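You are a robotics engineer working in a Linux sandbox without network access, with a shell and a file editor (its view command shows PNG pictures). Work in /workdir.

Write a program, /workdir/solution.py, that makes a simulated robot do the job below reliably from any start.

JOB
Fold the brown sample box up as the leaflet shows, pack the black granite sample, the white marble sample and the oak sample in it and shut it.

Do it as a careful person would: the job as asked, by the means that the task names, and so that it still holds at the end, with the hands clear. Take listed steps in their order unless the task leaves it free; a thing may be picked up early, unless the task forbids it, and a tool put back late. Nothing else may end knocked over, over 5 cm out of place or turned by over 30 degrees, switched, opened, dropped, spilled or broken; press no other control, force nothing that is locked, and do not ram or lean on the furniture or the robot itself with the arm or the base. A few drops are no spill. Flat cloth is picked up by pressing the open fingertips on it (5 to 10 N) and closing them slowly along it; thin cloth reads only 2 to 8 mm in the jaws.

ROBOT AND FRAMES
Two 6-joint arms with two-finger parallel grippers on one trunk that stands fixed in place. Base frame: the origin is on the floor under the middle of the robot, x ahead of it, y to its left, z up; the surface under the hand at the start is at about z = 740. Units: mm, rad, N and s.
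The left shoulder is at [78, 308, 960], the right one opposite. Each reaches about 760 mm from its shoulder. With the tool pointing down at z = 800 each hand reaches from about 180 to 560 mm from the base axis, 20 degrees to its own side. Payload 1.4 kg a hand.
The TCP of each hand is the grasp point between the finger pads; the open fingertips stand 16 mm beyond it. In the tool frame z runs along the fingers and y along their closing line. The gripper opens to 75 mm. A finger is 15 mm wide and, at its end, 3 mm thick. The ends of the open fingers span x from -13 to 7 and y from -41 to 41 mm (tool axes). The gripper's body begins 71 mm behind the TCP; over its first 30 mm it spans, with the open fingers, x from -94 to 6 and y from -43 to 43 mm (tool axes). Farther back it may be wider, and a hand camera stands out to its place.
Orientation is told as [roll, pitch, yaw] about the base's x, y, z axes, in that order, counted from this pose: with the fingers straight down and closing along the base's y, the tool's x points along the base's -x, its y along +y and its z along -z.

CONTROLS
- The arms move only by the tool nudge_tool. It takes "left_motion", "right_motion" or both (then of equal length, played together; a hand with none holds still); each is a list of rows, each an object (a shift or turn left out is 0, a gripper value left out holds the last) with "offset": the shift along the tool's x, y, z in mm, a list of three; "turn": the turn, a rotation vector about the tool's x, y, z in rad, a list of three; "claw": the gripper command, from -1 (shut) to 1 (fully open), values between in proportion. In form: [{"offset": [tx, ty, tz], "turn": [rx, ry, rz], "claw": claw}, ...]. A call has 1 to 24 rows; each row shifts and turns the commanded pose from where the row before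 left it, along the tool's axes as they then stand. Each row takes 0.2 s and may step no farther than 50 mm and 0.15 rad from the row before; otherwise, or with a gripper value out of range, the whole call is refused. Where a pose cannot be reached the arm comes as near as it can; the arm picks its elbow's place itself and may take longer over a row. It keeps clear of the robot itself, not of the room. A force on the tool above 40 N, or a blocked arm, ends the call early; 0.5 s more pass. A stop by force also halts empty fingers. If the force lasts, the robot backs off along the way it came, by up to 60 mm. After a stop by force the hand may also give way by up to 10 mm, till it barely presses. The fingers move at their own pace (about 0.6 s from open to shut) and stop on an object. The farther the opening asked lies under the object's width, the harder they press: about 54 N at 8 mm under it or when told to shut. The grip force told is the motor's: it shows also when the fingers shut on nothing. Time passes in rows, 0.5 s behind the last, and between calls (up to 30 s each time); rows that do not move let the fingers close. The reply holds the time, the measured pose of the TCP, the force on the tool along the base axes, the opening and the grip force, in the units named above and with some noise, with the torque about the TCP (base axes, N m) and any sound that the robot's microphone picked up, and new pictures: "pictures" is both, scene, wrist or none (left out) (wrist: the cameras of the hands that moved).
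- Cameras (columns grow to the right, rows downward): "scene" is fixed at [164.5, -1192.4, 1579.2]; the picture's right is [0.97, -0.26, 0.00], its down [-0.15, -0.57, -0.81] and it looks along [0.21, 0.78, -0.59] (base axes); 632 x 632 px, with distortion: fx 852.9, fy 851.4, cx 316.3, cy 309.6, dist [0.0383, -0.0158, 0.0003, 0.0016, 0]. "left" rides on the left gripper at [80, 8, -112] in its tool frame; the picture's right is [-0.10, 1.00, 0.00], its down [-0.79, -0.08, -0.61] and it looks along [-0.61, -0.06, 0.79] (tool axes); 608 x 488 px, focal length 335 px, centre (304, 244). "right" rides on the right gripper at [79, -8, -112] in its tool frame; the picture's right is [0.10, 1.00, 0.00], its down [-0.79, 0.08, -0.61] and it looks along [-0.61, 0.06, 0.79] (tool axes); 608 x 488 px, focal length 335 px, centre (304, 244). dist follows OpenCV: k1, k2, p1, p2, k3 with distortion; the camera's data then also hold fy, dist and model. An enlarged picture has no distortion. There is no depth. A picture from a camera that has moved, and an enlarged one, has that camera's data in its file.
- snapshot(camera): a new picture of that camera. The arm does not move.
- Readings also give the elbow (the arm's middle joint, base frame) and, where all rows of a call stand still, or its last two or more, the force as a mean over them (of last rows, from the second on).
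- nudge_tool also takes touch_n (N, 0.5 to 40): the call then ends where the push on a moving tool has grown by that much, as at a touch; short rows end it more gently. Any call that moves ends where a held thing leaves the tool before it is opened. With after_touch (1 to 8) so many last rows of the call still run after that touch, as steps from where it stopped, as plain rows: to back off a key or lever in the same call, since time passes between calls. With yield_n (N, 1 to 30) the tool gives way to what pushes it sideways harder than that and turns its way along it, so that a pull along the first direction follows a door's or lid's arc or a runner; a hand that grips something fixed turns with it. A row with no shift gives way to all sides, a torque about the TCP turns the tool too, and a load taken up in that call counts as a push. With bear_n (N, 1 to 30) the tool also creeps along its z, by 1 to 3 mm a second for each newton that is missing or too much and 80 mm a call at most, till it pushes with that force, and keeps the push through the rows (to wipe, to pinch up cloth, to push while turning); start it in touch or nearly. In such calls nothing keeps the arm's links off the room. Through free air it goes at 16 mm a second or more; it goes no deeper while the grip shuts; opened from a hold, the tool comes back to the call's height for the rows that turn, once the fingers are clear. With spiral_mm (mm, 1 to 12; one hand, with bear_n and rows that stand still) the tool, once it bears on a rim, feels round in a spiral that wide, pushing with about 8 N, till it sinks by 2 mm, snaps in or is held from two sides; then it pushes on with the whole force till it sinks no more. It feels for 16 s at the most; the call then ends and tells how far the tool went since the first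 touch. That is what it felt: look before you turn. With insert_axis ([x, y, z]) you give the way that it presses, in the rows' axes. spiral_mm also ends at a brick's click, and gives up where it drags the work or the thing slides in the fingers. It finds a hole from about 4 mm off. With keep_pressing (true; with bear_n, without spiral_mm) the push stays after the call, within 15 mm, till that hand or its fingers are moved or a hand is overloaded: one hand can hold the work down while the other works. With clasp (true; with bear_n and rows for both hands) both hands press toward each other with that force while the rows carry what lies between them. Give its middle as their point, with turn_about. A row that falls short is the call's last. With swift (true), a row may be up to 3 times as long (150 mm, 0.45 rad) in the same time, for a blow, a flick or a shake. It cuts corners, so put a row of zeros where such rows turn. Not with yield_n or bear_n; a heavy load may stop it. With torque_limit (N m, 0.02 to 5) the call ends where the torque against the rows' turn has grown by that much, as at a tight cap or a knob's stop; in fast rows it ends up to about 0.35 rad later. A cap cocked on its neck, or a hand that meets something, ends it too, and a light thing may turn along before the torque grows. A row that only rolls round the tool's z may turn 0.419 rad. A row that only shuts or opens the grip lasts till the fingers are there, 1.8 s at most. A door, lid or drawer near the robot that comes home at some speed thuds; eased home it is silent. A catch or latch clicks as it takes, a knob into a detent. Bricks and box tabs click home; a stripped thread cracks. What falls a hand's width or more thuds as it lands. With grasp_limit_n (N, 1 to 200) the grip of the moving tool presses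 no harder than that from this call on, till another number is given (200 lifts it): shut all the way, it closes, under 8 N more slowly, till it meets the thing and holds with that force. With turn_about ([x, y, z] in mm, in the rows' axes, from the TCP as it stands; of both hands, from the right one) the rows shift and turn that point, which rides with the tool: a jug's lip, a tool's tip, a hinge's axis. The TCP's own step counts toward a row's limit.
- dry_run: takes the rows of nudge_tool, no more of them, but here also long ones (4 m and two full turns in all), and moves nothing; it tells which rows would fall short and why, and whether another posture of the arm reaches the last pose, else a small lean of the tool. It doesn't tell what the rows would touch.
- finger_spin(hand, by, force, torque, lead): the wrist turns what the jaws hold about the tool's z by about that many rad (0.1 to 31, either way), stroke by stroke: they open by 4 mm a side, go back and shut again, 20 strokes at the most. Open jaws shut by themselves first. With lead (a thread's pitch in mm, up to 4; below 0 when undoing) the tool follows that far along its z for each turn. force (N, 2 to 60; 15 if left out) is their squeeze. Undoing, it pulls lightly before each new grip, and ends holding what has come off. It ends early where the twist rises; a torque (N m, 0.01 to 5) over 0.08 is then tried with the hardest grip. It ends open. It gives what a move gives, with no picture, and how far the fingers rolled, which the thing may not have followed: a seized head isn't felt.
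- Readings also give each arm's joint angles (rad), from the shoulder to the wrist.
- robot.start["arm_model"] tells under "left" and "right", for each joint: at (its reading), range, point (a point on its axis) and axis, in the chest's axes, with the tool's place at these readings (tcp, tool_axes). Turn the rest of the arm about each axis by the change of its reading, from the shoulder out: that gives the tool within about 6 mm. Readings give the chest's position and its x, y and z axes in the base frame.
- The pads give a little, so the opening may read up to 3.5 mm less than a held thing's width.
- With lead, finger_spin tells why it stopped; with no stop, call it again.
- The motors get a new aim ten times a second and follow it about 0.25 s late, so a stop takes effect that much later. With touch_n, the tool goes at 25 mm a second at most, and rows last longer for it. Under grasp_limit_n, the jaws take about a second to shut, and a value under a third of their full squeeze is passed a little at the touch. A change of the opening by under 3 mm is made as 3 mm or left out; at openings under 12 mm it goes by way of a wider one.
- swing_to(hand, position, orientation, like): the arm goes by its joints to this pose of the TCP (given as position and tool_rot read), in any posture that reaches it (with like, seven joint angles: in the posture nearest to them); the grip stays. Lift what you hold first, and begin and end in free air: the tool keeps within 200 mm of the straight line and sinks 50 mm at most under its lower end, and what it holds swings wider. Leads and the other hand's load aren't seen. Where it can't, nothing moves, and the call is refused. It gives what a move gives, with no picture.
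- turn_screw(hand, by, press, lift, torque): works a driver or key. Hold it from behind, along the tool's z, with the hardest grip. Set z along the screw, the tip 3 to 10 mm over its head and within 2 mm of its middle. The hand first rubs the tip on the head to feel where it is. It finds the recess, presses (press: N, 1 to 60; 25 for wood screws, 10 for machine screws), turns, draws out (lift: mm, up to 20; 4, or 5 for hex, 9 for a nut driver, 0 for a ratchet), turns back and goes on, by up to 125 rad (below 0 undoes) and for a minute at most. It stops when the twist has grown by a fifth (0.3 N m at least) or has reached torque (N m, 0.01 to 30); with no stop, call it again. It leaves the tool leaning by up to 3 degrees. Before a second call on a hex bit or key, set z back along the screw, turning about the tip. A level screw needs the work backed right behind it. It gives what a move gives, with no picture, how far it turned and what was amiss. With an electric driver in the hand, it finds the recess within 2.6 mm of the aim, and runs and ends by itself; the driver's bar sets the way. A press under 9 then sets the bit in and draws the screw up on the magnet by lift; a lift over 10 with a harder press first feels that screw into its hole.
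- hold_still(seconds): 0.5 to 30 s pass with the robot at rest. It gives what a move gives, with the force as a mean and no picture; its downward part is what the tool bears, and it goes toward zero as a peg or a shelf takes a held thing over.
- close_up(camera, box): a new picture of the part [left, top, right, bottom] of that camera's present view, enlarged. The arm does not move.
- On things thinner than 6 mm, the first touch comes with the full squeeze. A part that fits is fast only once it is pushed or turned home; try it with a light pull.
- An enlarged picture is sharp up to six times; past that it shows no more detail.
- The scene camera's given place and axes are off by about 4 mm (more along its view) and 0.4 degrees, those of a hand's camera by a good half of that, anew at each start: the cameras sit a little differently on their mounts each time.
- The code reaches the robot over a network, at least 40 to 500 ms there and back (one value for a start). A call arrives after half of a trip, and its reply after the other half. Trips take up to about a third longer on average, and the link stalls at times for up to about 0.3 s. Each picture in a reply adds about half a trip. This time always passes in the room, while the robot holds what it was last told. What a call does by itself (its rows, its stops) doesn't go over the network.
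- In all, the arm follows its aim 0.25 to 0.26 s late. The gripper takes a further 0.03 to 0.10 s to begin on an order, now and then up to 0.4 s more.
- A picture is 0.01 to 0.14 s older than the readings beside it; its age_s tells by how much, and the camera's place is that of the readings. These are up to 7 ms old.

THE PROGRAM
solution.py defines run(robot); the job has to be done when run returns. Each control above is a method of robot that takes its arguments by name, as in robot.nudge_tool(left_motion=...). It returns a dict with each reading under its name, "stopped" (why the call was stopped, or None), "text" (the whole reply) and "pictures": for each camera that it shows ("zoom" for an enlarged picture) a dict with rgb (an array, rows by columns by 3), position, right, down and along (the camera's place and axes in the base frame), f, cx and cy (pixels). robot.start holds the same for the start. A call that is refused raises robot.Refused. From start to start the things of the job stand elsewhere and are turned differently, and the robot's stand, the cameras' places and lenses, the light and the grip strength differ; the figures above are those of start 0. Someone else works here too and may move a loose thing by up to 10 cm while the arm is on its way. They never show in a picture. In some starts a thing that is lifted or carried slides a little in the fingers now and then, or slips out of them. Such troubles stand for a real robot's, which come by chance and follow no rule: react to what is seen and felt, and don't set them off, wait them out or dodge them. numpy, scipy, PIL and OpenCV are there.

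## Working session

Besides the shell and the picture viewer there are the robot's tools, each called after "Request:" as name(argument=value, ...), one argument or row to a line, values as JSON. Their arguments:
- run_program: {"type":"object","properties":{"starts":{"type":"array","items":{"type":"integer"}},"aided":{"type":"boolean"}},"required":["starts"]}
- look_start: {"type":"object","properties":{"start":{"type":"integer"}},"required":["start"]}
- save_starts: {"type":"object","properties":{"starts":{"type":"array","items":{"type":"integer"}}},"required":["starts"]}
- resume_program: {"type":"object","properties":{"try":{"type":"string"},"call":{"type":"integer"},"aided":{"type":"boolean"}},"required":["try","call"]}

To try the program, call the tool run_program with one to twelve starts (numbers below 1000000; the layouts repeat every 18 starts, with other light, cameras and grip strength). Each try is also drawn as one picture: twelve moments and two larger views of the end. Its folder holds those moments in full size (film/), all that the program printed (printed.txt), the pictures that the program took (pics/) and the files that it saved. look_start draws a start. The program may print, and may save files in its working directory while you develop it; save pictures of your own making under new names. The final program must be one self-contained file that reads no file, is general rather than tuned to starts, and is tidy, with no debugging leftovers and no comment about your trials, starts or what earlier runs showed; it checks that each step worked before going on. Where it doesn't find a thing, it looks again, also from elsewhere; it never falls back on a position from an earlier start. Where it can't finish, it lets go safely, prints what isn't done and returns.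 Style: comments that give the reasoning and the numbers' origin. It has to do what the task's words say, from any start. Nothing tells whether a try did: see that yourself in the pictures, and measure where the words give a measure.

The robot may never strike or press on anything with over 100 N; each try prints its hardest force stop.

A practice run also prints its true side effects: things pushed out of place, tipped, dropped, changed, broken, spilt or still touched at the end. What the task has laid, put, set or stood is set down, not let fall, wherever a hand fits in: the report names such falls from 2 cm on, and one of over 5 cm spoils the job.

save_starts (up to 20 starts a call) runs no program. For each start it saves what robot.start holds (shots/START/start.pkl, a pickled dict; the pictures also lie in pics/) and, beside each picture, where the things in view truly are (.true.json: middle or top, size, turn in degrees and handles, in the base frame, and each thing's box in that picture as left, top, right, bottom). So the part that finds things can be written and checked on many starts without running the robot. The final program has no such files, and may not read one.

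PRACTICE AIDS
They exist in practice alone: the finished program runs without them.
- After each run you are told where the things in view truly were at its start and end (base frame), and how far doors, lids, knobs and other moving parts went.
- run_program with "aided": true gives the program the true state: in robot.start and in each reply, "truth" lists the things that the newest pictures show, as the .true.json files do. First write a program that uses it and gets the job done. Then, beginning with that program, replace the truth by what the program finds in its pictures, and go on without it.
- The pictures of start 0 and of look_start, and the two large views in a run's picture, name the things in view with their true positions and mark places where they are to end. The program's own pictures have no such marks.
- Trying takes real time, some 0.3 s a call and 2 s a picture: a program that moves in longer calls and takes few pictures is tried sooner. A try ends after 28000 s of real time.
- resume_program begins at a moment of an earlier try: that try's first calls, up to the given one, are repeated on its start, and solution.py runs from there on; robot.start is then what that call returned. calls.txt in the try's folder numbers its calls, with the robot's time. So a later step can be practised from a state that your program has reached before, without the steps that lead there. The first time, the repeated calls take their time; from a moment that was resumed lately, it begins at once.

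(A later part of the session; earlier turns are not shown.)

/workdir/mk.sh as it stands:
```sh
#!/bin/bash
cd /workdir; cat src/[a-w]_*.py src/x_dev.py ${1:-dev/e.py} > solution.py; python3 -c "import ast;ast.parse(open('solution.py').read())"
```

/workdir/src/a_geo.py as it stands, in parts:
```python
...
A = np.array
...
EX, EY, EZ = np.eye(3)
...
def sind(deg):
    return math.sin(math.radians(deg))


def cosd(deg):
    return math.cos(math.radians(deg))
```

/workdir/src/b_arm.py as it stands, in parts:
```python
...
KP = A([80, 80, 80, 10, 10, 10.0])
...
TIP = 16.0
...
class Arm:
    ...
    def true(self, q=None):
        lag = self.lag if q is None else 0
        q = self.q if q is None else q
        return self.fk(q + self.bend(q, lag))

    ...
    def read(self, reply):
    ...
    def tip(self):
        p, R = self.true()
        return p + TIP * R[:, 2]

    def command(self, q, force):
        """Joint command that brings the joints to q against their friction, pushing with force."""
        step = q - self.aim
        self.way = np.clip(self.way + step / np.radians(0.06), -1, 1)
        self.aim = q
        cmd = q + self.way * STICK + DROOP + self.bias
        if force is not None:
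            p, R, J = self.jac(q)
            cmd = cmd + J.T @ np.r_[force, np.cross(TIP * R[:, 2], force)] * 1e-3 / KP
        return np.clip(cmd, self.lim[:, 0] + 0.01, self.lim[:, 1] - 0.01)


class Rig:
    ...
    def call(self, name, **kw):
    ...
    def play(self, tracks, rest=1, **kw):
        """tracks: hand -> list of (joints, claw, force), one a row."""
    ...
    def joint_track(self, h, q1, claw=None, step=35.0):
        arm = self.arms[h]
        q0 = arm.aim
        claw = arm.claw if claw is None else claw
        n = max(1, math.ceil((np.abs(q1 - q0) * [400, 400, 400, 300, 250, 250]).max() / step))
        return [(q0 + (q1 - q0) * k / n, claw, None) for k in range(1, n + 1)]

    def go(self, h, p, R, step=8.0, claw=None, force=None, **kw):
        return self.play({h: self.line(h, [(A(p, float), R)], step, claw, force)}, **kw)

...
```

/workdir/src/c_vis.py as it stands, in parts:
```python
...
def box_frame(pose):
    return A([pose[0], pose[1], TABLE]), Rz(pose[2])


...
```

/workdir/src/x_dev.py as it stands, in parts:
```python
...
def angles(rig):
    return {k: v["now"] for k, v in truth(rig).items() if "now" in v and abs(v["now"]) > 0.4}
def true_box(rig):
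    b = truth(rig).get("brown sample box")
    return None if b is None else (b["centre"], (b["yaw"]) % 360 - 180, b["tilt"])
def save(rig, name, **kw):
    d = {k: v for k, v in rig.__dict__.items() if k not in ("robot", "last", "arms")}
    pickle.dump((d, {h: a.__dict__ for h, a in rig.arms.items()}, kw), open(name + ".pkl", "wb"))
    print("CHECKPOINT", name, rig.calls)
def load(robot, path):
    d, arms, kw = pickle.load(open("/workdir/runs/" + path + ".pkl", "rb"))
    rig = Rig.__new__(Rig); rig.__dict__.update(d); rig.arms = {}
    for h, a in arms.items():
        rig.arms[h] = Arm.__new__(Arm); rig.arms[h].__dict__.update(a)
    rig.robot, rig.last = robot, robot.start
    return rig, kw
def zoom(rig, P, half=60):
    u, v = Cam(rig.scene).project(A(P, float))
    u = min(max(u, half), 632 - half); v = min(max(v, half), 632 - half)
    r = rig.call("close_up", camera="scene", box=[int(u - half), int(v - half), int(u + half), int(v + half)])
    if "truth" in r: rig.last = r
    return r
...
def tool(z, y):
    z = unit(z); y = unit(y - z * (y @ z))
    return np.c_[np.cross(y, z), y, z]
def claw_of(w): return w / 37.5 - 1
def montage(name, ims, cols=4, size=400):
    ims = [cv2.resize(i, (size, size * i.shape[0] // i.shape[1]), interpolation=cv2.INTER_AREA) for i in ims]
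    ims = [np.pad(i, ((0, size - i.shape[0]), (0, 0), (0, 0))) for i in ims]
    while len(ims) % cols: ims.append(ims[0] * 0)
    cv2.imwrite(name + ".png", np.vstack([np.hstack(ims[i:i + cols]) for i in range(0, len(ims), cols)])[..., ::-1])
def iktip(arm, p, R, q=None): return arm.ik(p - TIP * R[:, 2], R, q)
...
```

View /workdir/runs/011_start4/m.png

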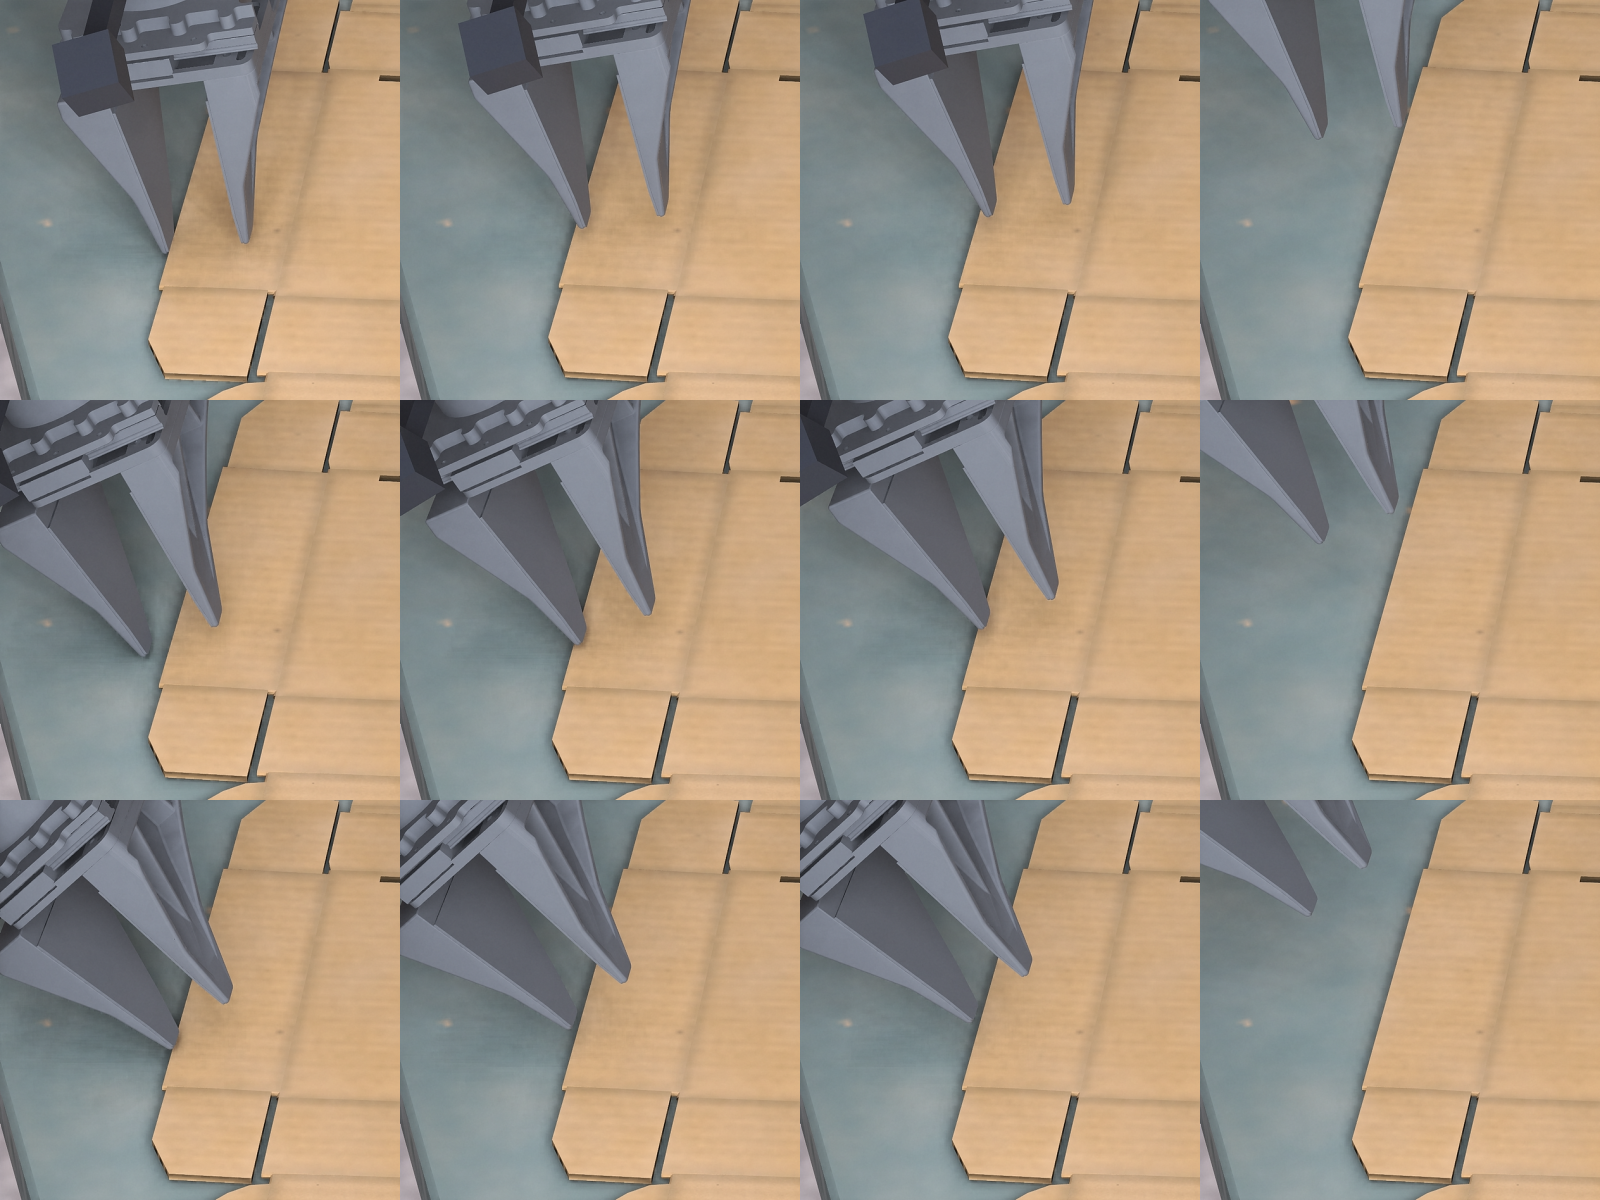

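```bash
cd /workdir; python3 - <<'EOF'
s=open('/workdir/src/b_arm.py').read()
s=s.replace('''            cmd = cmd + J.T @ np.r_[force, np.cross(TIP * R[:, 2], force)] * 1e-3 / KP''','''            torque = np.cross(TIP * R[:, 2], force[:3]) + (force[3:] if len(force) > 3 else 0)
            cmd = cmd + J.T @ np.r_[force[:3], torque] * 1e-3 / KP''')
open('/workdir/src/b_arm.py','w').write(s)
EOF
cat > dev/e.py <<'EOF'
def run(robot):
    rig,_=load(robot,'007_start4/cal')
    o,Rb=box_frame(rig.pose);X,Y=Rb[:,0],Rb[:,1]
    W=lambda *p:o+Rb@A(p,float)
    L,Rr=rig.arms['left'],rig.arms['right']
    ims=[]
    def snap(P,half=55): ims.append(zoom(rig,P,half)['pictures']['zoom']['rgb'])
    y0=0
    def ori(al):
        R=tool(-EZ*cosd(al)+X*sind(al),X)
        if R[:,0]@Y>0: R=tool(R[:,2],-X)
        return R
    def rep(tag):
        p,R=Rr.true(); u=R[:,1]*np.sign(R[:,1]@X); t=Rr.tip()
        print(tag,'A',Rb.T@(t+u*Rr.width/2-o),'B',Rb.T@(t-u*Rr.width/2-o),'w',Rr.width,Rr.grip,'F',Rb.T@Rr.force,angles(rig),true_box(rig),rig.calls)
    def pose(al,w,a):
        R=ori(al);u=R[:,1]*np.sign(R[:,1]@X)
        return a-u*w/2,R
    def wrench(al,w,N,lift):
        R=ori(al);u=R[:,1]*np.sign(R[:,1]@X)
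        return np.r_[(lift-N)*EZ,np.cross(u*w/2,-N*EZ)+np.cross(-u*w/2,lift*EZ)]
    a=W(-82,y0,2)
    w=66
    p,R=pose(2.5,w,a)
    rig.play({'right':rig.joint_track('right',iktip(Rr,p+[0,0,50],R)[0],claw=claw_of(w))})
    rig.go('right',p+[0,0,6],R,rest=2);rep('above')
    rig.go('right',p,R,step=2,force=wrench(2.5,w,12,-2),rest=2);rep('down');snap(W(-120,y0,20))
    w=56
    p,R=pose(2.5,w,a)
    rig.go('right',p,R,step=1,force=wrench(2.5,w,14,-1),claw=claw_of(35),grasp_limit_n=8,rest=4);rep('shut');snap(W(-120,y0,20))
    for al in (-2,-7,-13,-20,-27):
        p,R=pose(al,w,a)
        rig.go('right',p,R,step=4,force=wrench(al,w,16,2),rest=2);rep('roll %d'%al);snap(W(-120,y0,20))
    rig.go('right',p,R,claw=1,rest=3);rep('open')
    rig.go('right',p+[0,0,70],R,rest=3);rep('free');snap(W(-120,y0,20))
    rig.call('hold_still',seconds=10);rep('later')
    montage('m',ims)
    save(rig,'pried')
EOF
./mk.sh
```

```text
(no output)
```

Request:
resume_program(
  try="007_start4",
  call=23,
  aided=true,
)

```text
start 4: the program ran to its end; ended at 98 s after 20 calls; force stops 0; side effects: none; picture: runs/012_start4/film.png
truly, at the start (base frame, mm): brown sample box middle [430.0, -36.0, 741.0], turned 163.0 degrees; black granite sample middle [463.0, 298.0, 762.0], turned -109.0 degrees; brown sample box inside top [429.0, -37.0, 743.0], turned 163.0 degrees; white marble sample middle [541.0, 266.0, 762.0], turned -116.0 degrees; oak sample middle [620.0, 235.0, 762.0], turned -110.0 degrees; brown sample box right side middle [320.0, -2.0, 741.0], turned to 0.0 degrees (shut 90.0, open 0.0); brown sample box right back ear middle [289.0, -103.0, 741.0], turned to 0.0 degrees (shut 90.0, open 0.0); brown sample box right front ear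 middle [351.0, 100.0, 741.0], turned to -0.0 degrees (shut 90.0, open 0.0); brown sample box back wall middle [399.0, -137.0, 741.0], turned to -0.0 degrees (shut 90.0, open 0.0); brown sample box right lid wing middle [269.0, -205.0, 741.0], turned to 0.0 degrees (shut 90.0, open 0.0); brown sample box front wall middle [460.0, 65.0, 741.0], turned to -0.0 degrees (shut 90.0, open 0.0); brown sample box wall top middle [468.0, 91.0, 741.0], turned to -0.0 degrees (shut 90.0, open 0.0); brown sample box inner wall middle [476.0, 116.0, 741.0], turned to 0.0 degrees (shut 90.0, open 0.0); brown sample box lid middle [370.0, -232.0, 741.0], turned to 0.0 degrees (shut 90.0, open 0.0); sample board middle [541.0, 266.0, 746.0], turned -112.0 degrees; brown sample box left side middle [540.0, -69.0, 741.0], turned to 0.0 degrees (shut 90.0, open 0.0)
truly, at the end (base frame, mm): brown sample box middle [434.0, -38.0, 742.0], turned 162.0 degrees; black granite sample middle [463.0, 298.0, 762.0], turned -109.0 degrees; brown sample box inside top [434.0, -40.0, 743.0], turned 162.0 degrees; white marble sample middle [541.0, 266.0, 762.0], turned -116.0 degrees; oak sample middle [620.0, 235.0, 762.0], turned -110.0 degrees; brown sample box right side middle [325.0, -3.0, 743.0], turned to 4.4 degrees (shut 90.0, open 0.0); brown sample box right back ear middle [293.0, -103.0, 743.0], turned to 0.0 degrees (shut 90.0, open 0.0); brown sample box right front ear middle [358.0, 99.0, 743.0], turned to 0.0 degrees (shut 90.0, open 0.0); brown sample box back wall middle [402.0, -139.0, 742.0], turned to -0.0 degrees (shut 90.0, open 0.0); brown sample box front wall middle [467.0, 62.0, 742.0], turned to 0.0 degrees (shut 90.0, open 0.0); brown sample box wall top middle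 [475.0, 87.0, 742.0], turned to -0.0 degrees (shut 90.0, open 0.0); brown sample box inner wall middle [483.0, 113.0, 742.0], turned to 0.0 degrees (shut 90.0, open 0.0); brown sample box right lid wing middle [271.0, -205.0, 742.0], turned to 0.0 degrees (shut 90.0, open 0.0); brown sample box left side middle [544.0, -74.0, 742.0], turned to -0.0 degrees (shut 90.0, open 0.0); brown sample box lid middle [372.0, -234.0, 741.0], turned to 0.0 degrees (shut 90.0, open 0.0); brown sample box left back ear middle [512.0, -173.0, 742.0], turned to 0.0 degrees (shut 90.0, open 0.0)
truly, parts that move: brown sample box right side turns from 90 (shut) to 0 (open) degrees: 0 at the start, 0 to 17.5 on the way, 4.4 at the end; brown sample box right back ear turns from 90 (shut) to 0 (open) degrees: 0 at the start, 0 to 0 on the way, 0 at the end; brown sample box right front ear turns from 90 (shut) to 0 (open) degrees: -0 at the start, -0 to -0 on the way, 0 at the end; brown sample box back wall turns from 90 (shut) to 0 (open) degrees: -0 at the start, -0 to 0.1 on the way, -0 at the end; brown sample box right lid wing turns from 90 (shut) to 0 (open) degrees: 0 at the start, 0 to 0 on the way, 0 at the end; brown sample box front wall turns from 90 (shut) to 0 (open) degrees: -0 at the start, -0 to -0 on the way, 0 at the end; brown sample box wall top turns from 90 (shut) to 0 (open) degrees: -0 at the start, -0 to -0 on the way, -0 at the end; brown sample box inner wall turns from 90 (shut) to 0 (open) degrees: 0 at the start, 0 to 0 on the way, 0 at the end
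above A [-85.8   1.4   8.6] B [-151.6    1.4    5.7] w 65.9 0.1 F [0.4 0.6 3. ] {} ([430.0, -36.0, 741.0], -17.0, 0) 25
down A [-87.3   0.8   2.3] B [-153.1    0.7   -0.2] w 65.9 0.0 F [-0.5 -0.4 18.6] {} ([430.0, -36.0, 741.0], -17.0, 0) 26
shut A [-92.9   2.4   1.7] B [-141.1    2.1   -0. ] w 48.2 9.5 F [-5.3 -0.5 17.6] {} ([429.0, -35.0, 741.0], -17.0, 0) 28
roll -2 A [-92.3   2.2   2. ] B [-140.5    1.9    4.8] w 48.2 8.1 F [-4.2 -4.2 15.4] {'right side': 6.3} ([429.0, -35.0, 741.0], -17.0, 0) 30
roll -7 A [-92.2   2.2   2. ] B [-139.7    1.8    8.3] w 47.9 7.7 F [-3.9 -4.1 15.6] {'right side': 10.8} ([429.0, -35.0, 741.0], -17.0, 0) 32
roll -13 A [-92.2   2.2   2. ] B [-138.3    1.9   13.5] w 47.5 6.7 F [-5.6 -4.7 14.9] {'right side': 17.5} ([429.0, -35.0, 741.0], -17.0, 0) 34
roll -20 A [-95.2   3.2   2. ] B [-128.7    3.2   15.1] w 36.0 0.0 F [-4.1 -6.2 15.1] {'right side': 3.1} ([431.0, -36.0, 742.0], -17.0, 0) 36
roll -27 A [-94.4   2.8   1.8] B [-126.3    2.8   18.6] w 36.0 0.0 F [-5.1 -7.2 13.9] {'right side': 3.1} ([431.0, -36.0, 742.0], -17.0, 0) 38
open A [-92.3   0.8   2.8] B [-155.6    2.    42. ] w 74.5 0.1 F [1.5 4.  4.6] {'right side': 3.8} ([431.0, -36.0, 741.0], -17.0, 0) 40
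REACH right [334.8  -3.7 824.7] 1.3 [ 40.5  59.8  51.2  85.7  68.4 -35.1]
free A [-79.3   3.   65.4] B [-145.5    2.9  100.3] w 74.9 0.1 F [ 6.4 10.  -2. ] {'right side': 4.4} ([434.0, -38.0, 742.0], -18.0, 0) 41
later A [-79.3   3.   65.4] B [-145.5    2.9  100.3] w 74.9 0.1 F [ 5.7  8.5 -1.6] {'right side': 4.4} ([434.0, -38.0, 742.0], -18.0, 0) 43
CHECKPOINT pried 43
```

```bash
cd /workdir && ls -la . src dev runs | head -100
```

```text
.:
total 68
drwxr-xr-x  8 agent agent  4096 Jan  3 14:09 .
drwxr-xr-x 22 root  root   4096 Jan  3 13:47 ..
drwxr-xr-x  2 agent agent  4096 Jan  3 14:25 dev
-rwxr-xr-x  1 agent agent   149 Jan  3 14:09 mk.sh
drwxr-xr-x  2 agent agent  4096 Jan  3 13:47 pics
drwxr-xr-x 14 agent agent  4096 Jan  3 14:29 runs
drwxr-xr-x 20 agent agent  4096 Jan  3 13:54 shots
-rw-r--r--  1 agent agent 25412 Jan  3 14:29 solution.py
drwxr-xr-x  2 agent agent  4096 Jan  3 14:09 src
drwxr-xr-x  3 agent agent  4096 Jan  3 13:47 start0

dev:
total 13876
drwxr-xr-x 2 agent agent    4096 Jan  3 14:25 .
drwxr-xr-x 8 agent agent    4096 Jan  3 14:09 ..
-rw-r--r-- 1 agent agent  373426 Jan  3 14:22 a.png
-rw-r--r-- 1 agent agent    1562 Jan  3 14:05 an1.py
-rw-r--r-- 1 agent agent    2487 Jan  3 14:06 an2.py
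-rw-r--r-- 1 agent agent    1085 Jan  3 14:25 an3.py
-rw-r--r-- 1 agent agent 1727159 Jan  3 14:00 b.png
-rw-r--r-- 1 agent agent   79447 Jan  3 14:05 cal.pkl
-rw-r--r-- 1 agent agent    1703 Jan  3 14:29 e.py
-rw-r--r-- 1 agent agent    1819 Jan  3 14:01 e1.py
-rw-r--r-- 1 agent agent     200 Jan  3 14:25 lib.py
-rw-r--r-- 1 agent agent    2366 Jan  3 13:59 lib0.py
-rw-r--r-- 1 agent agent    4361 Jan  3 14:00 pnp.py
-rw-r--r-- 1 agent agent 1640011 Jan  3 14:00 rect.png
-rw-r--r-- 1 agent agent     786 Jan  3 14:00 rect.py
-rw-r--r-- 1 agent agent 3404961 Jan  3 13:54 scenes0.png
-rw-r--r-- 1 agent agent 3332495 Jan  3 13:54 scenes1.png
-rw-r--r-- 1 agent agent 3585450 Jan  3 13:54 scenes2.png

runs:
total 56
drwxr-xr-x 14 agent agent 4096 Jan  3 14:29 .
drwxr-xr-x  8 agent agent 4096 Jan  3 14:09 ..
drwxr-xr-x  4 agent agent 4096 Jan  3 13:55 002_start1
drwxr-xr-x  4 agent agent 4096 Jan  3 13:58 003_start13
drwxr-xr-x  4 agent agent 4096 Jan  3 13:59 004_start4
drwxr-xr-x  4 agent agent 4096 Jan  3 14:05 005_start16
drwxr-xr-x  4 agent agent 4096 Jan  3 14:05 005_start4
drwxr-xr-x  4 agent agent 4096 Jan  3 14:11 006_start4
drwxr-xr-x  4 agent agent 4096 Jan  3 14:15 007_start4
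drwxr-xr-x  3 agent agent 4096 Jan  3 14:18 008_start4
drwxr-xr-x  4 agent agent 4096 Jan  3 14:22 009_start4
drwxr-xr-x  3 agent agent 4096 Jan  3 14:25 010_start4
drwxr-xr-x  4 agent agent 4096 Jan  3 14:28 011_start4
drwxr-xr-x  4 agent agent 4096 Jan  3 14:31 012_start4

src:
total 40
drwxr-xr-x 2 agent agent  4096 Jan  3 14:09 .
drwxr-xr-x 8 agent agent  4096 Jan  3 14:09 ..
-rw-r--r-- 1 agent agent  1439 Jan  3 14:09 a_geo.py
-rw-r--r-- 1 agent agent 11756 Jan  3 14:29 b_arm.py
-rw-r--r-- 1 agent agent  6022 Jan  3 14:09 c_vis.py
-rw-r--r-- 1 agent agent  4492 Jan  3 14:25 x_dev.py
```

```bash
cd /workdir && cat src/a_geo.py src/b_arm.py
```

```text
import math
import pickle

import cv2
import numpy as np
from scipy.ndimage import map_coordinates
from scipy.optimize import least_squares
from scipy.spatial.transform import Rotation

np.set_printoptions(precision=1, suppress=True, linewidth=200)
A = np.array
DOWN = np.diag([-1.0, 1.0, -1.0])
HANDS = ("left", "right")
EX, EY, EZ = np.eye(3)


def rv(v):
    """Rotation matrix of a rotation vector."""
    x, y, z = v
    a = math.sqrt(x * x + y * y + z * z)
    if a < 1e-12:
        return np.eye(3)
    K = A([[0, -z, y], [z, 0, -x], [-y, x, 0]]) / a
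    return np.eye(3) + math.sin(a) * K + (1 - math.cos(a)) * K @ K


def logr(R):
    """Rotation vector of a rotation matrix."""
    w = A([R[2, 1] - R[1, 2], R[0, 2] - R[2, 0], R[1, 0] - R[0, 1]]) / 2
    s, c = math.sqrt(w @ w), (R[0, 0] + R[1, 1] + R[2, 2] - 1) / 2
    if c < -0.99:
        return Rotation.from_matrix(R).as_rotvec()
    return w if s < 1e-9 else w * math.atan2(s, c) / s


def Rx(deg):
    return rv(EX * math.radians(deg))


def Ry(deg):
    return rv(EY * math.radians(deg))


def Rz(deg):
    return rv(EZ * math.radians(deg))


def from_rpy(rpy):
    return Rotation.from_euler("xyz", rpy).as_matrix() @ DOWN


def to_rpy(R):
    return Rotation.from_matrix(R @ DOWN).as_euler("xyz")


def unit(v):
    return A(v, float) / np.linalg.norm(v)


def sind(deg):
    return math.sin(math.radians(deg))


def cosd(deg):
    return math.cos(math.radians(deg))


# ---------------------------------------------------------------- arms
JOINTS = [0, 1, 3, 4, 5, 6]
KP = A([80, 80, 80, 10, 10, 10.0])
STICK = np.radians([0.33, 1.5, 0.9, 0.88, 0.83, 0.7])
DROOP = np.radians([0, -0.28, 0.0, -0.1, 0, 0])
BACKLASH = np.radians([0.14, 0.05, 0.04, 0.06, 0.10, 0.09])
SAG = np.radians([0, 0.08, 0.1, 0.25, 0.3, 0.1])
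MASS = A([1.5, 1.0, 0.45, 0.4, 0.8])
TIP = 16.0
LINK_RADII = A([36.0] * 5 + [46] + [40] + [35] * 5 + [45] + [40, 38, 42])
HAND_BALLS = A([[-45, 0, -165, 36], [-45, 0, -135, 33], [-45, 0, -105, 33]]
               + [[x, y, -76, 17] for x in (-82, -45, -6) for y in (-30, 0, 30)]
               + [[5, 3, -117, 12], [30, 5, -116, 10], [55, 7, -115, 10], [84, 8, -117, 20]], float)
FINGER_BALLS = A([[0, 1, 11, 7], [-5, 2, -2, 11], [-12, 3, -20, 17], [-8, 8, -48, 17], [-36, 8, -46, 17], [-62, 9, -57, 13],
                  [-84, 9, -59, 13]], float)


class Arm:
    def __init__(self, name, start):
        m = start["arm_model"][name]
        chest = A([0, 0, 960.0])
        self.name = name
        self.q0 = A(m["at"])[JOINTS]
        self.lim = A(m["range"])[JOINTS]
        self.lim[2, 0] = 0.45
        self.pt = A(m["point"])[JOINTS] + chest
        self.ax = A([unit(a) for a in A(m["axis"])[JOINTS]])
        self.p0 = A(m["tcp"]) + chest
        U, _, V = np.linalg.svd(A(m["tool_axes"]).T)
        self.R0 = U @ V
        self.K = A([[[0, -z, y], [z, 0, -x], [-y, x, 0]] for x, y, z in self.ax])
        self.K2 = self.K @ self.K
        cam = start["pictures"][name]
        p, R = A(start[name + "_position"]), from_rpy(start[name + "_tool_rot"])
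        self.cam_p = R.T @ (cam["position"] - p)
        U, _, V = np.linalg.svd(R.T @ np.c_[cam["right"], cam["down"], cam["along"]])
        self.cam_R = U @ V
        self.cal = np.zeros(15)
        self.q = self.q0.copy()
        self.cmd = self.q0.copy()
        self.aim = self.q0.copy()
        self.way = np.zeros(6)
        self.lag = np.zeros(6)
        self.bias = np.zeros(6)
        self.claw = 1.0
        self.width = 75.0

    def chain(self, q):
        d = q - self.q0
        Rs = np.eye(3) + np.sin(d)[:, None, None] * self.K + (1 - np.cos(d))[:, None, None] * self.K2
        R, t = np.eye(3), np.zeros(3)
        P, W = np.empty((6, 3)), np.empty((6, 3))
        for i in range(6):
            P[i], W[i] = R @ self.pt[i] + t, R @ self.ax[i]
            R = R @ Rs[i]
            t = P[i] - R @ self.pt[i]
        return R @ self.p0 + t, R @ self.R0, P, W

    def fk(self, q):
        return self.chain(q)[:2]

    def jac(self, q):
        p, R, P, W = self.chain(q)
        d = p - P
        lin = W[:, [1, 2, 0]] * d[:, [2, 0, 1]] - W[:, [2, 0, 1]] * d[:, [1, 2, 0]]
        return p, R, np.vstack([lin.T, W.T])

    def weight(self, q):
        p, R, P, W = self.chain(q)
        com = np.vstack([(P[1:5] + P[2:6]) / 2, p + R @ [-45, 0, -100]])
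        tau = np.zeros(6)
        for j in range(1, 6):
            d = MASS[j - 1:] @ (com[j - 1:] - P[j]) * 9.81e-3
            tau[j] = W[j, 1] * d[0] - W[j, 0] * d[1]
        return tau

    def bend(self, q, lag, cal=None, tau=None):
        cal = self.cal if cal is None else cal
        tau = self.weight(q) if tau is None else tau
        return cal[:6] + SAG * tau * (1 + np.r_[0, cal[12:15], cal[14], cal[14]]) + lag

    def true(self, q=None):
        lag = self.lag if q is None else 0
        q = self.q if q is None else q
        return self.fk(q + self.bend(q, lag))

    def camera(self, p, R, cal=None):
        cal = self.cal if cal is None else cal
        return p + R @ (self.cam_p + cal[6:9]), R @ rv(cal[9:12]) @ self.cam_R

    def ik(self, p, R, q=None, margin=0.04):
        q = (self.aim if q is None else q).copy()
        w = A([1, 1, 1, 60, 60, 60.0])
        lo, hi = self.lim[:, 0] + margin, self.lim[:, 1] - margin
        for it in range(40):
            if it % 4 == 0:
                bend = self.bend(q, 0)
            pc, Rc, J = self.jac(q + bend)
            e = np.r_[p - pc, logr(R @ Rc.T)] * w
            if np.abs(e).max() < 0.03:
                if it % 4 == 0:
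                    break
                continue
            J = J * w[:, None]
            dq = np.linalg.solve(J.T @ J + 9 * np.eye(6), J.T @ e)
            stuck = ((q <= lo) & (dq < 0)) | ((q >= hi) & (dq > 0))
            if stuck.any():
                J[:, stuck] = 0
                dq = np.linalg.solve(J.T @ J + 9 * np.eye(6), J.T @ e)
            q = np.clip(q + dq * min(1, 0.4 / max(np.abs(dq).max(), 1e-9)), lo, hi)
        return q, np.linalg.norm(e)

    def balls(self, q, width):
        """The arm as spheres (centres, radii): links, wrist motors, gripper, camera."""
        p, R, P, W = self.chain(q)
        fore = unit(P[3] - P[2])
        knee = P[3] - 245 * (rv(W[2] * 0.24) @ fore)
        out = unit(P[4] - (p + R @ [-45, 0, -166.5]))
        t = np.linspace(0, 1, 7)[:, None]
        side = 1 if self.name == "left" else -1
        hand = np.vstack([HAND_BALLS * [1, side, 1, 1], FINGER_BALLS + [0, width / 2, 0, 0],
                          FINGER_BALLS * [1, -1, 1, 1] - [0, width / 2, 0, 0]])
        C = np.vstack([P[1] + t[1:] * (P[2] - P[1]), knee + t * (P[3] - knee), (P[3] + P[4]) / 2, P[4], P[4] + 25 * out,
                       hand[:, :3] @ R.T + p])
        return C, np.r_[LINK_RADII, hand[:, 3]]

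    def read(self, reply):
        q = A(reply[self.name + "_joint angles"])[JOINTS]
        # The pose is told more finely than the joint angles: refine them by it.
        p, R, J = self.jac(q)
        w = A([1, 1, 1, 500, 500, 500.0]) / 0.25
        e = np.r_[A(reply[self.name + "_position"]) - p, logr(from_rpy(reply[self.name + "_tool_rot"]) @ R.T)]
        J = J * w[:, None]
        q = q + np.linalg.solve(J.T @ J + np.eye(6) / 0.001 ** 2, J.T @ (e * w))
        self.lag = np.clip(self.lag - (q - self.q), -BACKLASH, BACKLASH)
        self.q = q
        self.width = reply[self.name + "_grip_width"]
        self.grip = reply[self.name + "_finger_force"]
        self.force = A(reply[self.name + "_wrist_force"])

    def tip(self):
        p, R = self.true()
        return p + TIP * R[:, 2]

    def command(self, q, force):
        """Joint command that brings the joints to q against their friction, pushing with force."""
        step = q - self.aim
        self.way = np.clip(self.way + step / np.radians(0.06), -1, 1)
        self.aim = q
        cmd = q + self.way * STICK + DROOP + self.bias
        if force is not None:
            p, R, J = self.jac(q)
            torque = np.cross(TIP * R[:, 2], force[:3]) + (force[3:] if len(force) > 3 else 0)
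            cmd = cmd + J.T @ np.r_[force[:3], torque] * 1e-3 / KP
        return np.clip(cmd, self.lim[:, 0] + 0.01, self.lim[:, 1] - 0.01)


class Rig:
    def __init__(self, robot):
        self.robot = robot
        self.arms = {h: Arm(h, robot.start) for h in HANDS}
        self.calls = 0
        self.last = robot.start
        self.push = {h: None for h in HANDS}

    def call(self, name, **kw):
        self.calls += 1
        r = getattr(self.robot, name)(**kw)
        if "left_position" in r:
            for arm in self.arms.values():
                arm.read(r)
            self.last = r
            if r["stopped"]:
                print("STOP", self.calls, r["stopped"])
            extra = [l for l in r["text"].split("\n") if not l.startswith(("t:", "left_", "right_", "chest", "left joints", "right joints"))]
            if extra:
                print("TEXT", self.calls, extra)
        return r

    def play(self, tracks, rest=1, **kw):
        """tracks: hand -> list of (joints, claw, force), one a row."""
        n = max(len(t) for t in tracks.values())
        cmds = {}
        for h, t in tracks.items():
            arm = self.arms[h]
            t = list(t) + [t[-1]] * (n - len(t) + rest)
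            cmds[h] = [(arm.cmd, arm.claw)] + [(arm.command(q, f), c) for q, c, f in t]
            self.push[h] = t[-1][2]
        rows = {h: [] for h in tracks}
        for i in range(n + rest):
            parts = 1
            while True:
                new = {}
                for h, c in cmds.items():
                    (qa, ca), (qb, cb) = c[i], c[i + 1]
                    ps = [self.arms[h].fk(qa + (qb - qa) * k / parts) for k in range(parts + 1)]
                    new[h] = [{"offset": (a[1].T @ (b[0] - a[0])).tolist(), "turn": logr(a[1].T @ b[1]).tolist(),
                               "claw": float(cb)} for a, b in zip(ps, ps[1:])]
                if all(np.linalg.norm(r["offset"]) < 48 and np.linalg.norm(r["turn"]) < 0.145
                       for rs in new.values() for r in rs):
                    break
                parts += 1
            for h in tracks:
                rows[h] += new[h]
        for h, c in cmds.items():
            self.arms[h].cmd, self.arms[h].claw = c[-1]
        total = len(next(iter(rows.values())))
        size = math.ceil(total / math.ceil(total / 24))
        for i in range(0, total, size):
            extra = kw if i + size >= total else {k: v for k, v in kw.items() if k != "pictures"}
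            r = self.call("nudge_tool", **{h + "_motion": rs[i:i + size] for h, rs in rows.items()}, **extra)
        return r

    def line(self, h, poses, step=8.0, claw=None, force=None):
        """Track that takes the fingertips in straight lines through poses [(tip, R), ...]."""
        arm = self.arms[h]
        q = arm.aim
        p, R = arm.true(q)
        p = p + TIP * R[:, 2]
        claw = arm.claw if claw is None else claw
        track = []
        for p1, R1 in poses:
            w = logr(R1 @ R.T)
            n = max(1, math.ceil(np.linalg.norm(p1 - p) / step - 0.01), math.ceil(np.linalg.norm(w) * 200 / step - 0.01))
            for k in range(1, n + 1):
                Rk = rv(w * k / n) @ R
                q, err = arm.ik(p + (p1 - p) * k / n - TIP * Rk[:, 2], Rk, q)
                track.append((q, claw, force))
            if err > 1:
                print("REACH", h, p1, round(err, 1), np.degrees(q))
            p, R = A(p1, float), R1
        return track

    def joint_track(self, h, q1, claw=None, step=35.0):
        arm = self.arms[h]
        q0 = arm.aim
        claw = arm.claw if claw is None else claw
        n = max(1, math.ceil((np.abs(q1 - q0) * [400, 400, 400, 300, 250, 250]).max() / step))
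        return [(q0 + (q1 - q0) * k / n, claw, None) for k in range(1, n + 1)]

    def go(self, h, p, R, step=8.0, claw=None, force=None, **kw):
        return self.play({h: self.line(h, [(A(p, float), R)], step, claw, force)}, **kw)

    def settle(self, hands, tol=0.7, tries=3):
        """Correct what friction and the sag of the servos have left over (in free air only)."""
        for _ in range(tries):
            tracks = {}
            for h in hands:
                arm = self.arms[h]
                e = arm.aim - arm.q
                J = arm.jac(arm.q)[2]
                if np.linalg.norm(J[:3] @ e) > tol or np.linalg.norm(J[3:] @ e) > 0.015:
                    big = np.abs(e) * np.linalg.norm(J[:3], axis=0) > tol / 3
                    turned = big & (e * arm.way <= 0)
                    arm.bias += np.where(big & ~turned, e, 0)
                    arm.way = np.where(big, np.sign(e), arm.way)
                    tracks[h] = [(arm.aim, arm.claw, None)]
            if not tracks:
                return
            self.play(tracks, rest=2)

    def gap(self, ql, qr, wl=0, wr=0):
        a, ra = self.arms["left"].balls(ql, wl)
        b, rb = self.arms["right"].balls(qr, wr)
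        return (np.linalg.norm(a[:, None] - b[None], axis=2) - ra[:, None] - rb[None]).min()

    def error(self, h):
        arm = self.arms[h]
        p, R = arm.true(arm.aim)
        return arm.tip() - p - TIP * R[:, 2]
```

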